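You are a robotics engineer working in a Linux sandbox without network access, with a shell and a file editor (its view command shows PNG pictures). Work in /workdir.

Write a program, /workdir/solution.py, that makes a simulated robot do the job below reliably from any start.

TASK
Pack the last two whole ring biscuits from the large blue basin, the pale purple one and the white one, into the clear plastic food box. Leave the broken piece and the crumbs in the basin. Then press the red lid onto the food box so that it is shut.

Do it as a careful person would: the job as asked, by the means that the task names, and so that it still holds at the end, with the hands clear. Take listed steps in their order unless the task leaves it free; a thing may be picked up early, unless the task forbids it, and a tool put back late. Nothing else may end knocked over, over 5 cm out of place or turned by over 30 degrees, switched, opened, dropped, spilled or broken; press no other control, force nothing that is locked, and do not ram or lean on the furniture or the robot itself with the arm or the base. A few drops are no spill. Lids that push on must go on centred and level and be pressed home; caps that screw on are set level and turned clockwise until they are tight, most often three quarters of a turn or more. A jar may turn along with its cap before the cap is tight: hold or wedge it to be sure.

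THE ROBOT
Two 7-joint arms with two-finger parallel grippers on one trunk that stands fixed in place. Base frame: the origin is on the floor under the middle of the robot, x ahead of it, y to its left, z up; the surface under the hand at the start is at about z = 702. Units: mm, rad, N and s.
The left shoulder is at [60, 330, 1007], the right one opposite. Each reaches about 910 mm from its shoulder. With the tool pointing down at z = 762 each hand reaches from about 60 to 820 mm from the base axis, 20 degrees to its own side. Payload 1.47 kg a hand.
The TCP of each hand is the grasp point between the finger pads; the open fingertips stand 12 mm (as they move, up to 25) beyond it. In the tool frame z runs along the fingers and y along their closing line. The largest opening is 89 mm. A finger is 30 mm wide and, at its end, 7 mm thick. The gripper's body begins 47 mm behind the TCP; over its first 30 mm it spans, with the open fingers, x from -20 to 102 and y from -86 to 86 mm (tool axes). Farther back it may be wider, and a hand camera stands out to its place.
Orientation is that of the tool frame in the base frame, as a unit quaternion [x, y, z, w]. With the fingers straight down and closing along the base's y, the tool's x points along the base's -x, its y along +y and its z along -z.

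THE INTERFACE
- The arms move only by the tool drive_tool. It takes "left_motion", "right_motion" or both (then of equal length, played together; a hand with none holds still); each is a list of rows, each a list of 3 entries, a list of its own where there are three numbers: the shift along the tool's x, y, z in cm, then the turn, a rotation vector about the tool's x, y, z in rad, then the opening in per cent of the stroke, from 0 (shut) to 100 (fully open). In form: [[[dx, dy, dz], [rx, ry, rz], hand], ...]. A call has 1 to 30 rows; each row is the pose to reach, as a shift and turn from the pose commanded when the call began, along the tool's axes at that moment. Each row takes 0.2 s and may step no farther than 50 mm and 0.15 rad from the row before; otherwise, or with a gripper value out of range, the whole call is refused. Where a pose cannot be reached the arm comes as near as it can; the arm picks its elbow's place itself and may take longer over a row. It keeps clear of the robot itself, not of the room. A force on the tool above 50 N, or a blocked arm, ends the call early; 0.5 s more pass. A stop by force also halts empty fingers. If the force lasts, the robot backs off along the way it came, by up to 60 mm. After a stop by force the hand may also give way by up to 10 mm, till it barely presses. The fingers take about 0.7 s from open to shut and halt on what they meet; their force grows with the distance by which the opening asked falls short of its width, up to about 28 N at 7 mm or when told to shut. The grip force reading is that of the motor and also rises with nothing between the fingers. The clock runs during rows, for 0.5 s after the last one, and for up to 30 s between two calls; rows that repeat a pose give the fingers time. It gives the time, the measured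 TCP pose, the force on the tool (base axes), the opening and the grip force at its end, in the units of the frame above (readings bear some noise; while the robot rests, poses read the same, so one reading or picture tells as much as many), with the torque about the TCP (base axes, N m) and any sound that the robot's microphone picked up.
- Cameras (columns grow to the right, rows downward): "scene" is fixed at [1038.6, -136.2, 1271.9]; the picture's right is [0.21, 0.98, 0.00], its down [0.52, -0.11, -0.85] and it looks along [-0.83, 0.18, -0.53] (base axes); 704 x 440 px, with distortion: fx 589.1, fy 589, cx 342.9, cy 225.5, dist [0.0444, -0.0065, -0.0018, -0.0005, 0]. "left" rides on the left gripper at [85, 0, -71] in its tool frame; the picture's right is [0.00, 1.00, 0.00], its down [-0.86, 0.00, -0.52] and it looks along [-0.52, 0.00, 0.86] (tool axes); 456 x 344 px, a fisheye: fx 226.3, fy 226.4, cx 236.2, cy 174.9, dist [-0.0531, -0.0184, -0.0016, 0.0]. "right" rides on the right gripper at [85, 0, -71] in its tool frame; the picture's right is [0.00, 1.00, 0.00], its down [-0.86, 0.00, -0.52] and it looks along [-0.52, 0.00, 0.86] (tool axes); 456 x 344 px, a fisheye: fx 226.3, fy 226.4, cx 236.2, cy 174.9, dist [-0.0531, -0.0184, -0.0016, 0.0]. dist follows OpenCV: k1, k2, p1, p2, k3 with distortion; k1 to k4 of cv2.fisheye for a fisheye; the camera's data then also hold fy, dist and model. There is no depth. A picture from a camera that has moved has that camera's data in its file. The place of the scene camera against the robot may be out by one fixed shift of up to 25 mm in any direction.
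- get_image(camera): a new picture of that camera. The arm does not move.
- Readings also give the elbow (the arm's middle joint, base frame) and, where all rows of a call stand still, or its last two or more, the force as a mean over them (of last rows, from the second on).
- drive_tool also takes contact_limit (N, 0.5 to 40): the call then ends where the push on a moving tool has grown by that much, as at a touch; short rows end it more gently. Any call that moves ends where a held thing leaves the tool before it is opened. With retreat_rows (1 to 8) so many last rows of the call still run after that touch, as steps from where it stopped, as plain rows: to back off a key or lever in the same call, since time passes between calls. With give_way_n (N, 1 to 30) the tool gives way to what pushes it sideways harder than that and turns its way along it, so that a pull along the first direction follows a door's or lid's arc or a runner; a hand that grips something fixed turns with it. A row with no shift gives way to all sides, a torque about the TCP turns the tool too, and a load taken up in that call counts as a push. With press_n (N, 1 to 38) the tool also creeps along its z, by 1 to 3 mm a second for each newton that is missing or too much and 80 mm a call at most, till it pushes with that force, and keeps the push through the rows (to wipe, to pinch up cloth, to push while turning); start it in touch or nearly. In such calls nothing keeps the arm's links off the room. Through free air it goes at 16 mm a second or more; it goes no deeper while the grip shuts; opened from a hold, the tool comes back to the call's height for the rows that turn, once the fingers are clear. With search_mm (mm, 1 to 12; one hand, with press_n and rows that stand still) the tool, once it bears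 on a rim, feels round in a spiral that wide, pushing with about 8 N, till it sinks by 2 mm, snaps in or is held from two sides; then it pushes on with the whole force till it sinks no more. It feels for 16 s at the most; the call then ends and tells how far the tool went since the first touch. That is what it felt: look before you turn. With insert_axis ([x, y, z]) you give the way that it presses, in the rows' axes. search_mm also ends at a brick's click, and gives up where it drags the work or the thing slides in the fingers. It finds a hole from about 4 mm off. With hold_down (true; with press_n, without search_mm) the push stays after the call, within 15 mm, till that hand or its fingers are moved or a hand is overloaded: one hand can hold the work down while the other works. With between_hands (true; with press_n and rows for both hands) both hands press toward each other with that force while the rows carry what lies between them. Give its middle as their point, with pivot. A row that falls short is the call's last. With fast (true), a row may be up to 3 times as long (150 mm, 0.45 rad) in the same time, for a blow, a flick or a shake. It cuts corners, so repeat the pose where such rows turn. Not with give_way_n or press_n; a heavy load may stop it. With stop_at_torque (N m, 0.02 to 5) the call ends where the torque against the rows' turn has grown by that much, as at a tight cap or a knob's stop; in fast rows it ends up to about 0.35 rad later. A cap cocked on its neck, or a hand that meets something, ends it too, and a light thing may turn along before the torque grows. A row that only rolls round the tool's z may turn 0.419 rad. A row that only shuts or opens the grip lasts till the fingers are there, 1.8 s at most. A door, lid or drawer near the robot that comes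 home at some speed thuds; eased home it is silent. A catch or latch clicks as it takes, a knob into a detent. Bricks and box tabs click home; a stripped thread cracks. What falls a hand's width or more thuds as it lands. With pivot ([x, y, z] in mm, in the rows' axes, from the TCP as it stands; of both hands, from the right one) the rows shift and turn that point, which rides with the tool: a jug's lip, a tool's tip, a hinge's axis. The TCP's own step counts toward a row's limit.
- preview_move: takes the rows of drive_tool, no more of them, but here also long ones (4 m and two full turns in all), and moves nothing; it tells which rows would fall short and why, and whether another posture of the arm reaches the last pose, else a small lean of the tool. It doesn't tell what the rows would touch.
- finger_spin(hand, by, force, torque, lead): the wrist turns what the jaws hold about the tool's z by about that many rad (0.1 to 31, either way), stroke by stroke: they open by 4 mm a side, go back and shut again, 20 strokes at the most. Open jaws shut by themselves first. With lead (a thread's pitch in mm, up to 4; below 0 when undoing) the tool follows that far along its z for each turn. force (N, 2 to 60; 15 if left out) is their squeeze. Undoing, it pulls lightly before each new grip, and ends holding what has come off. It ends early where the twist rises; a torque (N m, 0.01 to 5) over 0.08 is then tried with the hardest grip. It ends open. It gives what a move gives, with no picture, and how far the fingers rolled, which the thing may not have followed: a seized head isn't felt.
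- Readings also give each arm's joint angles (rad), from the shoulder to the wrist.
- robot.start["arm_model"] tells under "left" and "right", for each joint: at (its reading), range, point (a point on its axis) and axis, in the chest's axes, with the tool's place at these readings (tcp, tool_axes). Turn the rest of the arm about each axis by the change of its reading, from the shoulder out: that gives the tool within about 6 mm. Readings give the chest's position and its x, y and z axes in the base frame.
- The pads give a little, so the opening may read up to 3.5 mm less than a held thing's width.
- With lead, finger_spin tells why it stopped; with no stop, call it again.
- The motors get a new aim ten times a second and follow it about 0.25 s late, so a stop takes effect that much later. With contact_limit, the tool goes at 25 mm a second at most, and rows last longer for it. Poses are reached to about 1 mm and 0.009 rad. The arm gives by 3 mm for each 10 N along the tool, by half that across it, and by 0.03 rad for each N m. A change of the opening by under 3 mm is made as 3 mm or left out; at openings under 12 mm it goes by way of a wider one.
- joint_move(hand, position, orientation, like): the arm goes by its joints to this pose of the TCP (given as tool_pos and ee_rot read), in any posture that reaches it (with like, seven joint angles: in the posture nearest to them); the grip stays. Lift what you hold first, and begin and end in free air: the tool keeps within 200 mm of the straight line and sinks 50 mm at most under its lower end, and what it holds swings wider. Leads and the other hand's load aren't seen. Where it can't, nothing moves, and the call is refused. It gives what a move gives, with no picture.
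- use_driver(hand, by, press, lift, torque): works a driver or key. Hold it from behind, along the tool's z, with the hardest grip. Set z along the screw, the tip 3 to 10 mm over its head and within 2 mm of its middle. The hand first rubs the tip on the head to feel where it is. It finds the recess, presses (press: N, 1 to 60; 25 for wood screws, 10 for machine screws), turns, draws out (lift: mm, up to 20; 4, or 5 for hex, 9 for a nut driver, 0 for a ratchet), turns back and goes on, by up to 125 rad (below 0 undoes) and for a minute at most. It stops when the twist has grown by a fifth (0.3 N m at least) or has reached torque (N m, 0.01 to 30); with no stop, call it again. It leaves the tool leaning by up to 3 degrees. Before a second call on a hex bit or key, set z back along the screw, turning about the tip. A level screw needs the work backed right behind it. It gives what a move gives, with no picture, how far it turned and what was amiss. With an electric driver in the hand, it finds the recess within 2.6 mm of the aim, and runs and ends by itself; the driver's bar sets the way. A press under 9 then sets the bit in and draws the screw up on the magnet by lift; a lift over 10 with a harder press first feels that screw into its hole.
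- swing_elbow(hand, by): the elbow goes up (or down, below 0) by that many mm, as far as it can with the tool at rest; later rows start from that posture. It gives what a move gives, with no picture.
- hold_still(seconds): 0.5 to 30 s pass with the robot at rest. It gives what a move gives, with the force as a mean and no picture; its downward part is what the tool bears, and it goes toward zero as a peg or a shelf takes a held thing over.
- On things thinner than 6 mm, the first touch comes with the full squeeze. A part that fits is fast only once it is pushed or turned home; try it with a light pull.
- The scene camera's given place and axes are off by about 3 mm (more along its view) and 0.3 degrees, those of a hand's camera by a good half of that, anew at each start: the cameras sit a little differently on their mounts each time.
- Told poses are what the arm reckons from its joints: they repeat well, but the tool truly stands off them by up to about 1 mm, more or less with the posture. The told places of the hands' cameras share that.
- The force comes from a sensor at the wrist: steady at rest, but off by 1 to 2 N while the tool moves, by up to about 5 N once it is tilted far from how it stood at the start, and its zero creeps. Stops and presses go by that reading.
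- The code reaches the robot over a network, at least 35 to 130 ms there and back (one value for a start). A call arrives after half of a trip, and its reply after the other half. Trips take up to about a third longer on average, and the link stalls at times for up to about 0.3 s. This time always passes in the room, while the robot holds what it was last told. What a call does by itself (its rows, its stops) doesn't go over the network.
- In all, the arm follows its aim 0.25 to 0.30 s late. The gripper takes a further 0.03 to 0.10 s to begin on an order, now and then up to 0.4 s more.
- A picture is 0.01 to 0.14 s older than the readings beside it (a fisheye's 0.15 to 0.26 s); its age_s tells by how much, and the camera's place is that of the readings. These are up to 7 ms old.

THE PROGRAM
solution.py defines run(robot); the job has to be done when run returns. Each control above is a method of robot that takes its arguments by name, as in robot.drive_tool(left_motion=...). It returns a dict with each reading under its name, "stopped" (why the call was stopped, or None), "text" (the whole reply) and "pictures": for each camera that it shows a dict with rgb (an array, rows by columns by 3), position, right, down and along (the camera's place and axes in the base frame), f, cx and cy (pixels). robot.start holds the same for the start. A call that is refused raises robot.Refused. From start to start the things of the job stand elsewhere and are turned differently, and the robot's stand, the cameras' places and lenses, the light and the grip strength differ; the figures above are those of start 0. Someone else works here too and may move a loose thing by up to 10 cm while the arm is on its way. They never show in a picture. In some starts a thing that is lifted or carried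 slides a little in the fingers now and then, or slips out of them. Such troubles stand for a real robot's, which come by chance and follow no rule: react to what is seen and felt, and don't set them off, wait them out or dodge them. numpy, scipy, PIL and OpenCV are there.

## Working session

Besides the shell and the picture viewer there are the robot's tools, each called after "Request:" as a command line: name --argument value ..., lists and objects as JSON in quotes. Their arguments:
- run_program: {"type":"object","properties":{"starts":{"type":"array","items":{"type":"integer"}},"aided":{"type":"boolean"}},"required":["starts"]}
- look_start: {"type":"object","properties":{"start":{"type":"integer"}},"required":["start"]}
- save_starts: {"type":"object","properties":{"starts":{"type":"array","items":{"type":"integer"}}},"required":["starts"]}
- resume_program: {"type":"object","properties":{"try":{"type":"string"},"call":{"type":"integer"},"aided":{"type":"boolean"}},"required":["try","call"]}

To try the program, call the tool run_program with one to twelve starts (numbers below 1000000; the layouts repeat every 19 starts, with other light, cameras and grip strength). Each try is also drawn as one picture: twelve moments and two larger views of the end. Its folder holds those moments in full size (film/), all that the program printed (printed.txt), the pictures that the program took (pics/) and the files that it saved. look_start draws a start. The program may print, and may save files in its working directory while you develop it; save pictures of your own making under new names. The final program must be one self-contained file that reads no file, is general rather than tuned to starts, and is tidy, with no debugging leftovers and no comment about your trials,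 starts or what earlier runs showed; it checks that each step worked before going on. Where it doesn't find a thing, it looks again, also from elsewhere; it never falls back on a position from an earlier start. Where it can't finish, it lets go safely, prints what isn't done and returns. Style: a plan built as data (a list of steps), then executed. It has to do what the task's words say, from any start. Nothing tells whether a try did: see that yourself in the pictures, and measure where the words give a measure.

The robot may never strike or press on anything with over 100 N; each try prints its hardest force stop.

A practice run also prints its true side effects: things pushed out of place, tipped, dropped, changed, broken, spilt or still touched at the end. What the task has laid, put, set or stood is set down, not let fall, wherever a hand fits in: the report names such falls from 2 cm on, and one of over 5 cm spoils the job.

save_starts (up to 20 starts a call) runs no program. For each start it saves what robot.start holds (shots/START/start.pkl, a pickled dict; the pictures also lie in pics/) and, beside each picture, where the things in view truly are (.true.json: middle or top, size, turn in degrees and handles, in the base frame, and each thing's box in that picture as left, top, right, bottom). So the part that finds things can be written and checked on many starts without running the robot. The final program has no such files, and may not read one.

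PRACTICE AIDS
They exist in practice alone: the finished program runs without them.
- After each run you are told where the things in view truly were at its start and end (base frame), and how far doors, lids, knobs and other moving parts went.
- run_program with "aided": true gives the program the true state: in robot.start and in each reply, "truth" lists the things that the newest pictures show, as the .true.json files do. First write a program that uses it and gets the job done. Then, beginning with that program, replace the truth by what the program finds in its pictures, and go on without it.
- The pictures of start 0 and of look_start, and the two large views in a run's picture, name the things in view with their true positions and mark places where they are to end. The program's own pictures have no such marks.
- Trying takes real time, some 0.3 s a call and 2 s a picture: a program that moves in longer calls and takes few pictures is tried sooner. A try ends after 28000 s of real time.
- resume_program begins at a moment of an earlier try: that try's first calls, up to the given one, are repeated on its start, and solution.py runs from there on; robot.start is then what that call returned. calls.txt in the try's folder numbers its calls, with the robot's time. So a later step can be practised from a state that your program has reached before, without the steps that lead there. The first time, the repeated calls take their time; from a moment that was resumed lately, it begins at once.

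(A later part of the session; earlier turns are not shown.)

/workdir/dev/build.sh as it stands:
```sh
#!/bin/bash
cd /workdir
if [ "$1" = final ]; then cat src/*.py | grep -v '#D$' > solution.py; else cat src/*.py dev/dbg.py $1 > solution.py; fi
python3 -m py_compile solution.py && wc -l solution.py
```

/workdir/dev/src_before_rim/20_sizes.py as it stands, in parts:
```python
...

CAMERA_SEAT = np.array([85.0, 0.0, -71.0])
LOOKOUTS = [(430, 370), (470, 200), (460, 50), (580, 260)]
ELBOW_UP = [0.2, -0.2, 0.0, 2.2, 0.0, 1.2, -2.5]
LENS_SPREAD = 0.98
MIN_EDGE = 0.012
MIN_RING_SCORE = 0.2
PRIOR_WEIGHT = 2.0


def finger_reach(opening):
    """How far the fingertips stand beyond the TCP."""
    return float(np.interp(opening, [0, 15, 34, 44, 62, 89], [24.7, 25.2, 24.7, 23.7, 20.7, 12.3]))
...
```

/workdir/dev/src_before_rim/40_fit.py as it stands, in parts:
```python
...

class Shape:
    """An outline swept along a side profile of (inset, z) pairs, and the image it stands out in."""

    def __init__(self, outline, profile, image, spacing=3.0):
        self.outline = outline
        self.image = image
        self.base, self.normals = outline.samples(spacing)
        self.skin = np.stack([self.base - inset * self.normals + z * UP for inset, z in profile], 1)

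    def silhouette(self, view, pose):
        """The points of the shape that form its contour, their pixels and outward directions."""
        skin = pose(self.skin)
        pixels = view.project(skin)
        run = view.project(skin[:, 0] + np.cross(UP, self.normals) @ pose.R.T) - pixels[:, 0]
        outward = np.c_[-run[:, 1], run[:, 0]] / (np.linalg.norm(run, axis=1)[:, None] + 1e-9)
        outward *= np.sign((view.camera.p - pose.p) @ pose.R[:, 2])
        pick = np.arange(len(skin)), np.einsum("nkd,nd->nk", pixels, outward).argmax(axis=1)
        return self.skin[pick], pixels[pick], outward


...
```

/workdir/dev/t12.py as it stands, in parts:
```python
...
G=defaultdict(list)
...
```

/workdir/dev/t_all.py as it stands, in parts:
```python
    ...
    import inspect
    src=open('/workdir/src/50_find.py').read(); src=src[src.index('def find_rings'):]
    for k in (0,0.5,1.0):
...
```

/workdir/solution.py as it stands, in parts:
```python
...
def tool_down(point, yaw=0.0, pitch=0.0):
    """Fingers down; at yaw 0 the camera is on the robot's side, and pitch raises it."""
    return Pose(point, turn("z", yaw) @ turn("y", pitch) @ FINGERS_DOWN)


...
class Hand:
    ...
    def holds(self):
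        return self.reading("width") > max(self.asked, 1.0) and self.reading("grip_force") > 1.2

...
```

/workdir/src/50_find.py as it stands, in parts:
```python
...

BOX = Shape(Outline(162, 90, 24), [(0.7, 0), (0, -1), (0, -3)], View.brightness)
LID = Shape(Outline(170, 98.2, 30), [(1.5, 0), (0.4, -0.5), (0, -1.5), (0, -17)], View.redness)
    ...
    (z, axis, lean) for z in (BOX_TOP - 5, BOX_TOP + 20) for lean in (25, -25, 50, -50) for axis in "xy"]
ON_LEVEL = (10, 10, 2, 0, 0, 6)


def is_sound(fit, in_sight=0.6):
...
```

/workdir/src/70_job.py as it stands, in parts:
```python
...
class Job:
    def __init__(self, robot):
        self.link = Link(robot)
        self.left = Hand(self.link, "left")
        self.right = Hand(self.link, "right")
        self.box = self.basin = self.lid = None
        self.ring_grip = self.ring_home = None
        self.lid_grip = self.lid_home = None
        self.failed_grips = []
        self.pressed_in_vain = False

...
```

Request:
resume_program --try "040_start1" --call 102 --aided true

```text
start 1: the program ran to its end; ended at 258 s after 63 calls; force stops 0; side effects: none; picture: runs/046_start1/film.png
truly, at the start (base frame, mm): ring biscuit middle [595.0, 210.0, 712.0], turned -90.0 degrees; food box middle [450.0, 39.0, 732.0], turned -176.0 degrees; ring biscuit middle [535.0, 200.0, 711.0], turned -90.0 degrees; large serving basin middle [550.0, 210.0, 743.0], turned -90.0 degrees; broken biscuit middle [498.0, 242.0, 709.0], turned -92.0 degrees; icing crumb middle [486.0, 259.0, 708.0], turned -92.0 degrees; icing crumb middle [495.0, 215.0, 707.0], turned -92.0 degrees; icing crumb middle [502.0, 260.0, 708.0], turned -93.0 degrees; lid middle [550.0, -180.0, 720.0], turned -90.0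 degrees; taped biscuit carton middle [856.0, 211.0, 822.0], turned -88.0 degrees
truly, at the end (base frame, mm): ring biscuit middle [476.0, 38.0, 713.0], turned 108.0 degrees; food box middle [450.0, 39.0, 732.0], turned -176.0 degrees; ring biscuit middle [427.0, 38.0, 712.0], turned -61.0 degrees; icing crumb middle [486.0, 259.0, 708.0], turned -92.0 degrees; icing crumb middle [502.0, 260.0, 708.0], turned -93.0 degrees; large serving basin middle [550.0, 210.0, 743.0], turned -90.0 degrees; broken biscuit middle [498.0, 242.0, 709.0], turned -92.0 degrees; icing crumb middle [493.0, 218.0, 707.0], turned -84.0 degrees; lid middle [550.0, -180.0, 720.0], turned -90.0 degrees; tongs middle [525.0, -690.0, 717.0], turned 2.0 degrees
Done: both ring biscuits are in the food box, and its lid has snapped shut.
```

```bash
cd /workdir && cat >> dev/t12.py <<'E'
o=np.array(G['other']); near=o[(o[:,0]>0.85)&(o[:,1]<1.0)&(o[:,2]>0.45)]
print(near[np.argsort(near[:,3])].round(2))
E
python3 -m dev.t12 | tail -n +25
```

```text
[[ 1.   -1.31  0.9   0.39  1.06]
 [ 1.   -1.24  0.9   0.4   1.06]
 [ 1.   -1.2   0.9   0.41  1.06]
 [ 1.    0.21  0.98  0.43  1.01]
 [ 1.    0.14  0.97  0.44  1.01]
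 [ 1.    0.09  0.98  0.45  1.01]
 [ 0.99 -0.92  0.9   0.45  1.06]
 [ 1.    0.16  0.98  0.45  1.01]
 [ 1.   -0.89  0.9   0.45  1.06]
 [ 1.   -0.79  0.9   0.46  1.07]
 [ 1.    0.1   0.98  0.52  1.01]
 [ 1.    0.17  0.98  0.53  1.01]
 [ 1.    0.21  0.98  0.53  1.01]
 [ 1.    0.28  0.98  0.54  1.01]
 [ 1.   -0.34  0.9   0.54  1.06]
 [ 1.   -0.58  0.9   0.55  1.06]
 [ 1.   -0.41  0.9   0.55  1.06]
 [ 1.   -0.35  0.9   0.55  1.06]
 [ 1.    0.05  0.98  0.56  1.01]
 [ 1.   -0.03  0.98  0.56  1.01]
 [ 1.   -0.53  0.9   0.57  1.06]
 [ 1.   -0.    0.98  0.57  1.01]
 [ 1.   -0.07  0.98  0.57  1.01]
 [ 1.   -0.06  0.98  0.57  1.01]
 [ 1.   -0.03  0.98  0.57  1.01]
 [ 1.   -0.62  0.9   0.57  1.06]
 [ 1.   -0.03  0.98  0.58  1.01]
 [ 1.   -0.01  0.98  0.58  1.01]]
```

```bash
cd /workdir && dev/build.sh final && grep -n -i -E "dbg|truth|pickle|open\(|#D|start [0-9]|trial|earlier" solution.py; awk 'length>120{print FILENAME": "FNR": "length}' solution.py; python3 -m pyflakes solution.py 2>&1 | head; python3 - <<'E'
import ast,re
s=open('/workdir/solution.py').read(); t=ast.parse(s)
names=[n.name for n in ast.walk(t) if isinstance(n,(ast.FunctionDef,ast.ClassDef))]+[x.id for n in t.body if isinstance(n,ast.Assign) for x in n.targets]
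print([n for n in names if not n.startswith('__') and len(re.findall(r'\b'+n+r'\b',s))<2])
E
grep -n "^ *#" solution.py; sed -n '/# ---- the biscuits/,/# ---- the lid/p' solution.py | head -100
```

```text
1111 solution.py
python3.13: No module named pyflakes
[]
16:# ---------------------------------------------------------------- geometry
115:# ---------------------------------------------------------------- the hand and the things
153:# ---------------------------------------------------------------- pictures
209:# ---------------------------------------------------------------- fitting shapes to edges
305:# ---------------------------------------------------------------- finding the things
453:# ---------------------------------------------------------------- moving a hand
630:# ---------------------------------------------------------------- the job
633:# The jaws move by no less than 3 mm, so each tighter squeeze begins from a wider opening.
636:# Pairs of the hand's pitch and how far the pads' middle is set off the ring's.
644:# The lid fits too closely to be lowered straight on. One end tab, and then the far
645:# side's skirt, are hooked over the box and keep drawing it into line while the lid is
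646:# levelled. Then the box is slid back to its place and the lid is lowered onto it.
648:    # rows, along, across, height, dip of the end, dip of the side
707:    # ---- looking
768:    # ---- getting ready
791:    # ---- the biscuits
928:    # ---- the lid
1060:    # ---- ending
1072:# ---------------------------------------------------------------- the plan
1074:# A step is tried up to `tries` times; with `step_back`, the step before it is redone between tries.
    # ---- the biscuits

    def is_in_box(self, point):
        return BOX.outline.outside_by(self.box.inverse()(point)) < -15

    def packed_rings(self, expected):
        """The rings' places in the box's frame; if there are too few, it is seen from other sides too."""
        for wrist in (None, 50, 130, 210):
            view = self.see_box(self.left, wrist)
            rings = [ring for ring in find_rings(view, at_height(self.box.p, BOX_BOTTOM), 80)
                     if ring.whole and self.is_in_box(ring.foot)]
            if len(rings) >= expected:
                break
        return [self.box.inverse()(ring.foot) for ring in rings]

    def loose_ring(self):
        """A whole ring in the basin, the purple one first, or else one on its rim or on the table nearby."""
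        self.see_basin()
        between = (self.basin.p + self.box.p) / 2
        looks = [(self.basin.p, BASIN_BOTTOM, 130, wrist) for wrist in (60, 160)] + [(between, BASIN_TOP, 90, 60)]
        looks += [(between + (x, y, 0), TABLE, 180, 60) for x, y in ((0, 0), (90, -20), (60, -120), (-50, -120))]
        for spot, level, reach, wrist in looks:
            middle = at_height(spot, level)
            view = self.left.look_at(middle, 212, wrist)
            rings = [ring for ring in find_rings(view, middle, reach) if ring.whole and not self.is_in_box(ring.foot)]
            if rings:
                return max(rings, key=lambda ring: ring.purple), view
        raise Trouble("no loose ring biscuit is in sight")

    def choose_ring_grip(self, ring, view):
        """The tool's pose relative to the ring's foot that best clears walls, crumbs and the other ring."""
        foot = ring.foot
        grid = level_grid(foot, 50, foot[2] + RING_HEIGHT / 2, 2.0)
        pale, _ = view.sample(view.rgb.min(axis=2), grid)
        apart = np.linalg.norm((grid - foot)[..., :2], axis=2)
        clutter = grid[(apart > RING_RADIUS + 4) & (pale > 0.75 * np.median(pale[apart < 13]))]
        hull = hand_hull(RING_OPENING)

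        def merit(grip):
            tool = grip.shifted(foot)
            near = np.abs(tool.inverse()(clutter))
            trodden = np.sum((near[:, 0] < 18) & (near[:, 1] < RING_OPENING / 2 + 10))
            return (self.room(tool(hull)) - min(trodden, 15) * 0.4 - (180 - tool.tilt) * 0.25
                    - 30 * abs(tool.R[2, 1]) - 0.2 * abs(grip.inverse()(8 * UP)[0])
                    - abs(self.left.wrist(tool) - 90) * 0.008 - 4 * self.times_failed(tool))

        grips = []
        for (pitch, off_centre), roll, yaw in product(RING_PITCHES, (0, -8, 8), range(0, 360, 10)):
            tip = tool_down((1.5 + 0.21 * pitch + 0.45 * abs(roll)) * UP, yaw, pitch) @ Pose(R=turn("x", roll))
            grips.append(tip @ Pose((off_centre, 0, -finger_reach(2 * RING_RADIUS))))
        grip = max((g for g in grips if self.left.can_turn_to(g.shifted(foot))), key=merit)
        return grip

    def confirm_ring(self, ring):
        """The ring as seen from just above it; it has to be there, unless a wall is in the way."""
        view = self.left.look()
        closer = find_rings(view, ring.foot, 12)
        if closer and flat_distance(closer[0].foot, ring.foot) < 7:
            return closer[0]
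        sight = np.linspace(ring.foot + RING_HEIGHT * UP, view.camera.p, 30)
        if np.all(sight[:, 2] > self.ground(sight, RING_RADIUS)):
            raise Trouble("the ring is no longer where it was seen")
        return ring

    def squeeze_ring(self):
        """Close in short steps, so that the jaws meet the ring gently, until the grip is just firm."""
        hand = self.left
        for opening in RING_SQUEEZES:
            for steps_left in (3, 2, 1, 0):
                hand.set_opening(opening + steps_left * JAW_STEP)
            if hand.holds() and hand.reading("grip_force") > 3:
                return
        hand.set_opening(RING_OPENING)
        raise Trouble("the fingers closed on nothing")

    def pick_ring(self):
        hand = self.left
        ring, view = self.loose_ring()
        self.ring_grip = self.choose_ring_grip(ring, view)
        self.failed_grips.append(self.ring_grip.shifted(ring.foot))
        hand.asked = RING_OPENING
        hand.travel(self.ring_grip.shifted(ring.foot + 42 * UP))
        grip = self.ring_grip.shifted(self.confirm_ring(ring).foot)
        hand.move(grip.shifted(16 * UP), pace=5, contact_limit=4)
        hand.touch(grip.shifted(-8 * UP))
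        if hand.pose.p[2] > grip.p[2] + 2:
            raise Trouble("the fingers stopped above the ring")
        hand.move(hand.pose.shifted(2 * UP))
        self.squeeze_ring()
        self.failed_grips.pop()
        self.ring_home = hand.pose.at_height(hand.SAFE_HEIGHT)
        hand.rise()

    def place_ring(self, packed):
        """Set the held ring down in the freer half of the box, the jaws along the box."""
        hand = self.left

        def release_pose():
            feet = [at_height(self.box((x, 0, 0)), BOX_BOTTOM) for x in (-23, 23)]
            foot = max(feet, key=lambda f: min([flat_distance(f, self.box(p)) for p in packed], default=f[0]))
```

```bash
cd /workdir && python3 - <<'E'
def sub(p, pairs):
    s=open(p).read()
    for a,b in pairs:
        assert s.count(a)==1,(a,s.count(a))
        s=s.replace(a,b)
    open(p,'w').write(s)
import re
s=open('src/70_job.py').read()
s=re.sub(r'        grip = (max\(\(g for g in grips.*\n)        dbg\("grip".*\n        return grip\n', r'        return \1', s)
open('src/70_job.py','w').write(s)
sub('src/70_job.py',[
('        self.failed_grips = []\n','        self.failed_grips = []  # A grip is listed when it is begun, and struck off once it holds.\n'),
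])
sub('src/20_sizes.py',[
('the hand and the things','the robot'),
('LENS_SPREAD = 0.98\nMIN_EDGE = 0.012\nMIN_RING_SCORE = 0.2\nPRIOR_WEIGHT = 2.0\n',''),
('CAMERA_SEAT = np.array([85.0, 0.0, -71.0])\n','CAMERA_SEAT = np.array([85.0, 0.0, -71.0])  # in the tool frame\n'),
('(580, 260)]\n','(580, 260)]  # the left hand\'s; the right one\'s are mirrored\n'),
('1.2, -2.5]\n','1.2, -2.5]  # joint angles in rad\n'),
])
sub('src/30_view.py',[('pictures\n\nclass View','pictures\n\nLENS_SPREAD = 0.98  # the radius of the usable picture, in focal lengths\n\n\nclass View')])
sub('src/40_fit.py',[('edges\n\nclass Shape','edges\n\nMIN_EDGE = 0.012\nPRIOR_WEIGHT = 2.0\n\n\nclass Shape')])
sub('src/50_find.py',[
('ON_LEVEL = (10, 10, 2, 0, 0, 6)\n','ON_LEVEL = (10, 10, 2, 0, 0, 6)\nMIN_RING_SCORE = 0.2\n'),
('BOX = Shape(','# The frames of the box, the lid and the basin lie in the middle of their top rims.\nBOX = Shape('),
])
E
dev/build.sh final; sed -n 1,20p solution.py; sed -n '/the robot$/,+8p' solution.py; sed -n '/finding the things/,+26p' solution.py; tail -42 solution.py; awk 'length>120' solution.py; grep -c dbg solution.py; md5sum solution.py
```

```text
1115 solution.py
"""Pack the two whole ring biscuits into the clear food box and press its red lid shut.

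The left hand moves the biscuits. The right hand pinches the lid by its raised
rim, hooks it over the box and presses it home. Everything is found with the
hand cameras. Lengths are in mm and angles in degrees, in the base frame.
"""
from collections import namedtuple
from itertools import product

import cv2
import numpy as np
from scipy.ndimage import gaussian_filter1d
from scipy.optimize import least_squares
from scipy.spatial.transform import Rotation

# ---------------------------------------------------------------- geometry

UP = np.array([0.0, 0.0, 1.0])
FINGERS_DOWN = np.diag([-1.0, 1.0, -1.0])

# ---------------------------------------------------------------- the robot

CAMERA_SEAT = np.array([85.0, 0.0, -71.0])  # in the tool frame
LOOKOUTS = [(430, 370), (470, 200), (460, 50), (580, 260)]  # the left hand's; the right one's are mirrored
ELBOW_UP = [0.2, -0.2, 0.0, 2.2, 0.0, 1.2, -2.5]  # joint angles in rad


def finger_reach(opening):
    """How far the fingertips stand beyond the TCP."""
# ---------------------------------------------------------------- finding the things

# The frames of the box, the lid and the basin lie in the middle of their top rims.
BOX = Shape(Outline(162, 90, 24), [(0.7, 0), (0, -1), (0, -3)], View.brightness)
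LID = Shape(Outline(170, 98.2, 30), [(1.5, 0), (0.4, -0.5), (0, -1.5), (0, -17)], View.redness)
BASIN = Outline(291, 191, 40)
BASIN_FLOOR = Outline(178, 116, 14)
TABLE = 702
BOX_TOP = TABLE + 61
BOX_BOTTOM = TABLE + 4
BASIN_TOP = TABLE + 83
BASIN_BOTTOM = TABLE + 3
LID_HEIGHT = 27
LID_ON_BOX = BOX_TOP + 8.3
PANEL_DEPTH = 4
RING_RADIUS = 17
RING_HEIGHT = 10
LID_GUESSES = [(TABLE + LID_HEIGHT, "x", 0), (LID_ON_BOX, "x", 0)] + [
    (z, axis, lean) for z in (BOX_TOP - 5, BOX_TOP + 20) for lean in (25, -25, 50, -50) for axis in "xy"]
ON_LEVEL = (10, 10, 2, 0, 0, 6)
MIN_RING_SCORE = 0.2


def is_sound(fit, in_sight=0.6):
    return fit.support > 0.72 and fit.in_sight > in_sight




# ---------------------------------------------------------------- the plan

# A step is tried up to `tries` times; with `step_back`, the step before it is redone between tries.
Step = namedtuple("Step", "aim action arguments tries step_back", defaults=[False])

PLAN = [
    Step("bring the arms into their working posture", Job.ready_arms, {}, 2),
    Step("find the basin, the lid and the box", Job.survey, {}, 3),
    Step("calibrate the right camera", Job.calibrate, {"side": "right", "wrists": (45, 120, 195)}, 3),
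    Step("calibrate the left camera", Job.calibrate, {"side": "left", "wrists": (195, 120, 45)}, 3),
    Step("pack the first ring biscuit", Job.pack_ring, {"count": 1}, 6),
    Step("pack the second ring biscuit", Job.pack_ring, {"count": 2}, 6),
    Step("lay the lid on the box", Job.lay_lid, {}, 12),
    Step("press the lid shut", Job.press_lid, {}, 3, step_back=True),
    Step("take the hands away", Job.withdraw, {}, 3),
]


def carry_out(job, number):
    """True if that step of the plan has worked within its tries."""
    step = PLAN[number]
    for tried in range(step.tries):
        if tried and step.step_back and not carry_out(job, number - 1):
            break
        try:
            step.action(job, **step.arguments)
            return True
        except Trouble as trouble:
            print(f"Trying to {step.aim}: {trouble}")
    return False


def run(robot):
    job = Job(robot)
    for number, step in enumerate(PLAN):
        if not carry_out(job, number):
            carry_out(job, len(PLAN) - 1)
            print("Not done: " + "; ".join(s.aim for s in PLAN[number:-1] or [step]))
            return
    print("Done: both ring biscuits are in the food box, and its lid has snapped shut.")
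0
d178ba2d12d484a1df79776ff07633da  solution.py
```

Request:
run_program --starts '[300,301,302,303,304,305,306,307,308,309,310,311]'

```text
start 300: the program ran to its end; ended at 244 s after 145 calls; force stops 0; side effects: none; picture: runs/047_start300/film.png
truly, at the start (base frame, mm): ring biscuit middle [595.0, 260.0, 712.0], turned -90.0 degrees; food box middle [448.0, 59.0, 732.0], turned -40.0 degrees; ring biscuit middle [535.0, 250.0, 711.0], turned -90.0 degrees; lid middle [550.0, -130.0, 720.0], turned -90.0 degrees; large serving basin middle [550.0, 260.0, 743.0], turned -90.0 degrees; icing crumb middle [495.0, 265.0, 707.0], turned -92.0 degrees; broken biscuit middle [498.0, 292.0, 709.0], turned -92.0 degrees; icing crumb middle [486.0, 309.0, 708.0], turned -92.0 degrees
truly, at the end (base frame, mm): ring biscuit middle [467.0, 40.0, 713.0], turned -78.0 degrees; food box middle [449.0, 58.0, 732.0], turned -40.0 degrees; ring biscuit middle [430.0, 72.0, 712.0], turned -116.0 degrees; large serving basin middle [550.0, 260.0, 743.0], turned -90.0 degrees; icing crumb middle [486.0, 309.0, 708.0], turned -92.0 degrees; broken biscuit middle [498.0, 292.0, 709.0], turned -92.0 degrees; icing crumb middle [495.0, 265.0, 707.0], turned -92.0 degrees; lid middle [449.0, 58.0, 761.0], turned -40.0 degrees; tongs middle [525.0, -640.0, 717.0], turned 2.0 degrees
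Done: both ring biscuits are in the food box, and its lid has snapped shut.

start 301: the program ran to its end; ended at 246 s after 145 calls; force stops 0; side effects: none; picture: runs/047_start301/film.png
truly, at the start (base frame, mm): ring biscuit middle [595.0, 160.0, 712.0], turned -90.0 degrees; food box middle [510.0, -47.0, 732.0], turned 26.0 degrees; ring biscuit middle [535.0, 150.0, 711.0], turned -90.0 degrees; lid middle [550.0, -230.0, 720.0], turned -90.0 degrees; large serving basin middle [550.0, 160.0, 743.0], turned -90.0 degrees; icing crumb middle [481.0, 199.0, 707.0], turned -92.0 degrees; icing crumb middle [495.0, 165.0, 707.0], turned -92.0 degrees; broken biscuit middle [498.0, 192.0, 709.0], turned -92.0 degrees; icing crumb middle [486.0, 209.0, 708.0], turned -92.0 degrees; icing crumb middle [502.0, 210.0, 708.0], turned -93.0 degrees
truly, at the end (base frame, mm): ring biscuit middle [534.0, -35.0, 713.0], turned -2.0 degrees; food box middle [510.0, -46.0, 732.0], turned 27.0 degrees; ring biscuit middle [488.0, -57.0, 712.0], turned -45.0 degrees; icing crumb middle [486.0, 209.0, 708.0], turned -92.0 degrees; icing crumb middle [502.0, 210.0, 708.0], turned -93.0 degrees; icing crumb middle [481.0, 199.0, 707.0], turned -92.0 degrees; broken biscuit middle [498.0, 192.0, 709.0], turned -92.0 degrees; large serving basin middle [550.0, 160.0, 743.0], turned -90.0 degrees; icing crumb middle [495.0, 165.0, 707.0], turned -92.0 degrees; lid middle [510.0, -46.0, 761.0], turned -153.0 degrees
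Done: both ring biscuits are in the food box, and its lid has snapped shut.

start 302: the program ran to its end; ended at 252 s after 147 calls; force stops 0; side effects: none; picture: runs/047_start302/film.png
truly, at the start (base frame, mm): ring biscuit middle [545.0, 160.0, 712.0], turned -90.0 degrees; food box middle [456.0, -43.0, 732.0], turned 143.0 degrees; ring biscuit middle [485.0, 150.0, 711.0], turned -90.0 degrees; large serving basin middle [500.0, 160.0, 743.0], turned -90.0 degrees; icing crumb middle [452.0, 210.0, 708.0], turned -93.0 degrees; icing crumb middle [436.0, 209.0, 708.0], turned -92.0 degrees; broken biscuit middle [448.0, 192.0, 709.0], turned -92.0 degrees; icing crumb middle [431.0, 199.0, 707.0], turned -92.0 degrees; icing crumb middle [445.0, 165.0, 707.0], turned -92.0 degrees; lid middle [500.0, -230.0, 720.0], turned -90.0 degrees; taped biscuit carton middle [806.0, 161.0, 822.0], turned -88.0 degrees
truly, at the end (base frame, mm): ring biscuit middle [477.0, -61.0, 713.0], turned -67.0 degrees; food box middle [456.0, -44.0, 732.0], turned 143.0 degrees; ring biscuit middle [438.0, -30.0, 712.0], turned -109.0 degrees; icing crumb middle [436.0, 209.0, 708.0], turned -92.0 degrees; icing crumb middle [452.0, 210.0, 708.0], turned -93.0 degrees; large serving basin middle [500.0, 160.0, 743.0], turned -90.0 degrees; icing crumb middle [431.0, 199.0, 707.0], turned -92.0 degrees; broken biscuit middle [448.0, 192.0, 709.0], turned -92.0 degrees; icing crumb middle [445.0, 165.0, 707.0], turned -92.0 degrees; lid middle [457.0, -44.0, 763.0], turned -37.0 degrees
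Done: both ring biscuits are in the food box, and its lid has snapped shut.

start 303: the program ran to its end; ended at 252 s after 146 calls; force stops 0; side effects: none; picture: runs/047_start303/film.png
truly, at the start (base frame, mm): ring biscuit middle [595.0, 260.0, 712.0], turned -90.0 degrees; food box middle [452.0, 63.0, 732.0], turned 170.0 degrees; ring biscuit middle [535.0, 250.0, 711.0], turned -90.0 degrees; lid middle [550.0, -130.0, 720.0], turned -90.0 degrees; large serving basin middle [550.0, 260.0, 743.0], turned -90.0 degrees; icing crumb middle [480.0, 289.0, 707.0], turned -92.0 degrees; icing crumb middle [486.0, 310.0, 708.0], turned -92.0 degrees; broken biscuit middle [498.0, 292.0, 709.0], turned -92.0 degrees; icing crumb middle [495.0, 265.0, 707.0], turned -92.0 degrees
truly, at the end (base frame, mm): ring biscuit middle [476.0, 57.0, 713.0], turned -41.0 degrees; food box middle [453.0, 62.0, 732.0], turned 169.0 degrees; ring biscuit middle [430.0, 66.0, 712.0], turned -87.0 degrees; large serving basin middle [550.0, 260.0, 743.0], turned -90.0 degrees; icing crumb middle [480.0, 289.0, 707.0], turned -92.0 degrees; broken biscuit middle [498.0, 292.0, 709.0], turned -92.0 degrees; icing crumb middle [495.0, 265.0, 707.0], turned -92.0 degrees; lid middle [453.0, 62.0, 761.0], turned -11.0 degrees; tongs middle [526.0, -640.0, 717.0], turned 2.0 degrees
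Done: both ring biscuits are in the food box, and its lid has snapped shut.

start 304: the program ran to its end; ended at 263 s after 146 calls; force stops 0; side effects: none; picture: runs/047_start304/film.png
truly, at the start (base frame, mm): ring biscuit middle [595.0, 160.0, 712.0], turned -90.0 degrees; food box middle [458.0, -56.0, 732.0], turned -17.0 degrees; ring biscuit middle [535.0, 150.0, 711.0], turned -90.0 degrees; lid middle [550.0, -230.0, 720.0], turned -90.0 degrees; large serving basin middle [550.0, 160.0, 743.0], turned -90.0 degrees; icing crumb middle [486.0, 209.0, 708.0], turned -92.0 degrees; icing crumb middle [481.0, 199.0, 707.0], turned -92.0 degrees; icing crumb middle [502.0, 210.0, 708.0], turned -93.0 degrees; broken biscuit middle [498.0, 192.0, 709.0], turned -92.0 degrees; icing crumb middle [495.0, 165.0, 707.0], turned -92.0 degrees
truly, at the end (base frame, mm): ring biscuit middle [483.0, -65.0, 713.0], turned 163.0 degrees; food box middle [460.0, -57.0, 732.0], turned -17.0 degrees; ring biscuit middle [437.0, -51.0, 712.0], turned -88.0 degrees; icing crumb middle [486.0, 209.0, 708.0], turned -92.0 degrees; icing crumb middle [502.0, 210.0, 708.0], turned -93.0 degrees; icing crumb middle [481.0, 199.0, 707.0], turned -92.0 degrees; broken biscuit middle [498.0, 192.0, 709.0], turned -92.0 degrees; large serving basin middle [550.0, 160.0, 743.0], turned -90.0 degrees; icing crumb middle [495.0, 165.0, 707.0], turned -92.0 degrees; lid middle [460.0, -57.0, 761.0], turned -17.0 degrees
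Done: both ring biscuits are in the food box, and its lid has snapped shut.

start 305: the program ran to its end; ended at 252 s after 146 calls; force stops 0; side effects: none; picture: runs/047_start305/film.png
truly, at the start (base frame, mm): ring biscuit middle [595.0, 210.0, 712.0], turned -90.0 degrees; food box middle [450.0, 39.0, 732.0], turned -176.0 degrees; ring biscuit middle [535.0, 200.0, 711.0], turned -90.0 degrees; large serving basin middle [550.0, 210.0, 743.0], turned -90.0 degrees; icing crumb middle [480.0, 238.0, 707.0], turned -92.0 degrees; icing crumb middle [486.0, 259.0, 708.0], turned -92.0 degrees; broken biscuit middle [498.0, 242.0, 709.0], turned -92.0 degrees; icing crumb middle [495.0, 215.0, 707.0], turned -92.0 degrees; icing crumb middle [502.0, 260.0, 708.0], turned -93.0 degrees; lid middle [550.0, -180.0, 720.0], turned -90.0 degrees
truly, at the end (base frame, mm): ring biscuit middle [476.0, 41.0, 713.0], turned -25.0 degrees; food box middle [451.0, 39.0, 732.0], turned -176.0 degrees; ring biscuit middle [428.0, 36.0, 712.0], turned -67.0 degrees; icing crumb middle [486.0, 259.0, 708.0], turned -92.0 degrees; icing crumb middle [502.0, 260.0, 708.0], turned -93.0 degrees; large serving basin middle [550.0, 210.0, 743.0], turned -90.0 degrees; icing crumb middle [480.0, 238.0, 707.0], turned -92.0 degrees; broken biscuit middle [498.0, 242.0, 709.0], turned -92.0 degrees; icing crumb middle [495.0, 215.0, 707.0], turned -92.0 degrees; lid middle [451.0, 39.0, 761.0], turned 4.0 degrees; tongs middle [525.0, -690.0, 717.0], turned 2.0 degrees
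Done: both ring biscuits are in the food box, and its lid has snapped shut.

start 306: the program ran to its end; ended at 249 s after 145 calls; force stops 0; side effects: none; picture: runs/047_start306/film.png
truly, at the start (base frame, mm): ring biscuit middle [645.0, 210.0, 712.0], turned -90.0 degrees; food box middle [539.0, 14.0, 732.0], turned -156.0 degrees; ring biscuit middle [585.0, 200.0, 711.0], turned -90.0 degrees; large serving basin middle [600.0, 210.0, 743.0], turned -90.0 degrees; icing crumb middle [531.0, 249.0, 707.0], turned -92.0 degrees; icing crumb middle [536.0, 259.0, 708.0], turned -92.0 degrees; broken biscuit middle [548.0, 242.0, 709.0], turned -92.0 degrees; icing crumb middle [545.0, 215.0, 707.0], turned -92.0 degrees; icing crumb middle [552.0, 260.0, 708.0], turned -93.0 degrees; lid middle [600.0, -180.0, 720.0], turned -90.0 degrees
truly, at the end (base frame, mm): ring biscuit middle [562.0, 24.0, 713.0], turned -7.0 degrees; food box middle [540.0, 15.0, 732.0], turned -156.0 degrees; ring biscuit middle [518.0, 5.0, 712.0], turned -56.0 degrees; icing crumb middle [536.0, 259.0, 708.0], turned -92.0 degrees; icing crumb middle [531.0, 249.0, 707.0], turned -92.0 degrees; icing crumb middle [552.0, 260.0, 708.0], turned -93.0 degrees; broken biscuit middle [548.0, 242.0, 709.0], turned -92.0 degrees; large serving basin middle [600.0, 210.0, 743.0], turned -90.0 degrees; icing crumb middle [545.0, 215.0, 707.0], turned -92.0 degrees; lid middle [540.0, 15.0, 761.0], turned -156.0 degrees; tongs middle [575.0, -690.0, 717.0], turned 2.0 degrees
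Done: both ring biscuits are in the food box, and its lid has snapped shut.

start 307: the program ran to its end; ended at 264 s after 146 calls; force stops 0; side effects: none; picture: runs/047_start307/film.png
truly, at the start (base frame, mm): ring biscuit middle [595.0, 260.0, 712.0], turned -90.0 degrees; food box middle [507.0, 22.0, 732.0], turned -4.0 degrees; ring biscuit middle [535.0, 250.0, 711.0], turned -90.0 degrees; large serving basin middle [550.0, 260.0, 743.0], turned -90.0 degrees; icing crumb middle [502.0, 310.0, 708.0], turned -93.0 degrees; icing crumb middle [486.0, 310.0, 708.0], turned -92.0 degrees; broken biscuit middle [498.0, 292.0, 709.0], turned -92.0 degrees; icing crumb middle [481.0, 299.0, 707.0], turned -92.0 degrees; icing crumb middle [480.0, 289.0, 707.0], turned -92.0 degrees; icing crumb middle [495.0, 265.0, 707.0], turned -92.0 degrees; lid middle [550.0, -130.0, 720.0], turned -90.0 degrees; taped biscuit carton middle [856.0, 261.0, 822.0], turned -88.0 degrees; crumpled film bag middle [783.0, 568.0, 710.0], its own corners [[742.0, 513.0, 710.0], [811.0, 506.0, 711.0], [823.0, 616.0, 709.0], [753.0, 623.0, 709.0]], 100% lying open
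truly, at the end (base frame, mm): ring biscuit middle [534.0, 18.0, 713.0], turned 175.0 degrees; food box middle [510.0, 22.0, 732.0], turned -4.0 degrees; ring biscuit middle [486.0, 23.0, 712.0], turned -83.0 degrees; large serving basin middle [550.0, 260.0, 743.0], turned -90.0 degrees; icing crumb middle [486.0, 310.0, 708.0], turned -92.0 degrees; icing crumb middle [481.0, 299.0, 707.0], turned -92.0 degrees; icing crumb middle [502.0, 310.0, 708.0], turned -93.0 degrees; icing crumb middle [480.0, 289.0, 707.0], turned -92.0 degrees; broken biscuit middle [498.0, 292.0, 709.0], turned -92.0 degrees; icing crumb middle [495.0, 265.0, 707.0], turned -92.0 degrees; tongs middle [526.0, -640.0, 717.0], turned 2.0 degrees; lid middle [510.0, 22.0, 761.0], turned -4.0 degrees
Done: both ring biscuits are in the food box, and its lid has snapped shut.

start 308: the program ran to its end; ended at 288 s after 167 calls; force stops 0; side effects: none; picture: runs/047_start308/film.png
truly, at the start (base frame, mm): ring biscuit middle [595.0, 260.0, 712.0], turned -90.0 degrees; food box middle [537.0, 47.0, 732.0], turned -20.0 degrees; ring biscuit middle [535.0, 250.0, 711.0], turned -90.0 degrees; lid middle [550.0, -130.0, 720.0], turned -90.0 degrees; large serving basin middle [550.0, 260.0, 743.0], turned -90.0 degrees; icing crumb middle [495.0, 265.0, 707.0], turned -92.0 degrees; icing crumb middle [481.0, 299.0, 707.0], turned -92.0 degrees; broken biscuit middle [498.0, 292.0, 709.0], turned -92.0 degrees; icing crumb middle [486.0, 310.0, 708.0], turned -92.0 degrees; icing crumb middle [502.0, 310.0, 708.0], turned -93.0 degrees
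truly, at the end (base frame, mm): ring biscuit middle [562.0, 37.0, 713.0], turned 159.0 degrees; food box middle [539.0, 47.0, 732.0], turned -20.0 degrees; ring biscuit middle [517.0, 53.0, 712.0], turned -99.0 degrees; large serving basin middle [550.0, 260.0, 743.0], turned -90.0 degrees; icing crumb middle [486.0, 310.0, 708.0], turned -92.0 degrees; icing crumb middle [481.0, 299.0, 707.0], turned -92.0 degrees; icing crumb middle [502.0, 310.0, 708.0], turned -93.0 degrees; broken biscuit middle [498.0, 292.0, 709.0], turned -92.0 degrees; icing crumb middle [495.0, 265.0, 707.0], turned -92.0 degrees; tongs middle [526.0, -640.0, 717.0], turned 2.0 degrees; lid middle [539.0, 47.0, 761.0], turned -20.0 degrees
Trying to lay the lid on the box: stopped in row 19 (right hand): the held thing left the tool; the commanded pose is now the measured one
Done: both ring biscuits are in the food box, and its lid has snapped shut.

start 309: the program ran to its end; ended at 254 s after 145 calls; force stops 0; side effects: none; picture: runs/047_start309/film.png
truly, at the start (base frame, mm): ring biscuit middle [595.0, 260.0, 712.0], turned -90.0 degrees; food box middle [548.0, 63.0, 732.0], turned -145.0 degrees; ring biscuit middle [535.0, 250.0, 711.0], turned -90.0 degrees; large serving basin middle [550.0, 260.0, 743.0], turned -90.0 degrees; icing crumb middle [495.0, 265.0, 707.0], turned -92.0 degrees; broken biscuit middle [498.0, 292.0, 709.0], turned -92.0 degrees; icing crumb middle [486.0, 310.0, 708.0], turned -92.0 degrees; icing crumb middle [502.0, 310.0, 708.0], turned -93.0 degrees; lid middle [550.0, -130.0, 720.0], turned -90.0 degrees; taped biscuit carton middle [856.0, 261.0, 822.0], turned -88.0 degrees
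truly, at the end (base frame, mm): ring biscuit middle [571.0, 78.0, 713.0], turned -8.0 degrees; food box middle [549.0, 64.0, 732.0], turned -145.0 degrees; ring biscuit middle [531.0, 51.0, 712.0], turned -44.0 degrees; large serving basin middle [550.0, 260.0, 743.0], turned -90.0 degrees; icing crumb middle [486.0, 310.0, 708.0], turned -92.0 degrees; icing crumb middle [502.0, 310.0, 708.0], turned -93.0 degrees; broken biscuit middle [498.0, 292.0, 709.0], turned -92.0 degrees; icing crumb middle [495.0, 265.0, 707.0], turned -92.0 degrees; tongs middle [526.0, -640.0, 717.0], turned 2.0 degrees; lid middle [549.0, 64.0, 761.0], turned -144.0 degrees
Done: both ring biscuits are in the food box, and its lid has snapped shut.

start 310: the program ran to its end; ended at 258 s after 150 calls; force stops 0; side effects: none; picture: runs/047_start310/film.png
truly, at the start (base frame, mm): ring biscuit middle [595.0, 260.0, 712.0], turned -90.0 degrees; food box middle [432.0, 98.0, 732.0], turned -6.0 degrees; ring biscuit middle [535.0, 250.0, 711.0], turned -90.0 degrees; lid middle [550.0, -130.0, 720.0], turned -90.0 degrees; large serving basin middle [550.0, 260.0, 743.0], turned -90.0 degrees; icing crumb middle [486.0, 309.0, 708.0], turned -92.0 degrees; icing crumb middle [502.0, 310.0, 708.0], turned -93.0 degrees; broken biscuit middle [498.0, 292.0, 709.0], turned -92.0 degrees; icing crumb middle [495.0, 265.0, 707.0], turned -92.0 degrees
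truly, at the end (base frame, mm): ring biscuit middle [457.0, 94.0, 713.0], turned -97.0 degrees; food box middle [434.0, 98.0, 732.0], turned -6.0 degrees; ring biscuit middle [410.0, 99.0, 712.0], turned -84.0 degrees; large serving basin middle [550.0, 260.0, 743.0], turned -90.0 degrees; icing crumb middle [486.0, 309.0, 708.0], turned -92.0 degrees; icing crumb middle [502.0, 310.0, 708.0], turned -93.0 degrees; broken biscuit middle [498.0, 292.0, 709.0], turned -92.0 degrees; icing crumb middle [495.0, 265.0, 707.0], turned -92.0 degrees; lid middle [434.0, 98.0, 761.0], turned -5.0 degrees; tongs middle [525.0, -640.0, 717.0], turned 2.0 degrees
Done: both ring biscuits are in the food box, and its lid has snapped shut.

start 311: the program ran to its end; ended at 248 s after 146 calls; force stops 0; side effects: none; picture: runs/047_start311/film.png
truly, at the start (base frame, mm): ring biscuit middle [595.0, 210.0, 712.0], turned -90.0 degrees; food box middle [484.0, 23.0, 732.0], turned -8.0 degrees; ring biscuit middle [535.0, 200.0, 711.0], turned -90.0 degrees; lid middle [550.0, -180.0, 720.0], turned -90.0 degrees; large serving basin middle [550.0, 210.0, 743.0], turned -90.0 degrees; icing crumb middle [486.0, 259.0, 708.0], turned -92.0 degrees; broken biscuit middle [498.0, 242.0, 709.0], turned -92.0 degrees; icing crumb middle [502.0, 260.0, 708.0], turned -93.0 degrees; icing crumb middle [495.0, 215.0, 707.0], turned -92.0 degrees
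truly, at the end (base frame, mm): ring biscuit middle [510.0, 18.0, 713.0], turned -38.0 degrees; food box middle [485.0, 23.0, 732.0], turned -8.0 degrees; ring biscuit middle [462.0, 25.0, 712.0], turned -79.0 degrees; icing crumb middle [486.0, 259.0, 708.0], turned -92.0 degrees; icing crumb middle [502.0, 260.0, 708.0], turned -93.0 degrees; large serving basin middle [550.0, 210.0, 743.0], turned -90.0 degrees; broken biscuit middle [498.0, 242.0, 709.0], turned -92.0 degrees; icing crumb middle [495.0, 215.0, 707.0], turned -92.0 degrees; lid middle [485.0, 23.0, 761.0], turned -8.0 degrees; tongs middle [525.0, -690.0, 717.0], turned 2.0 degrees
Done: both ring biscuits are in the food box, and its lid has snapped shut.
```

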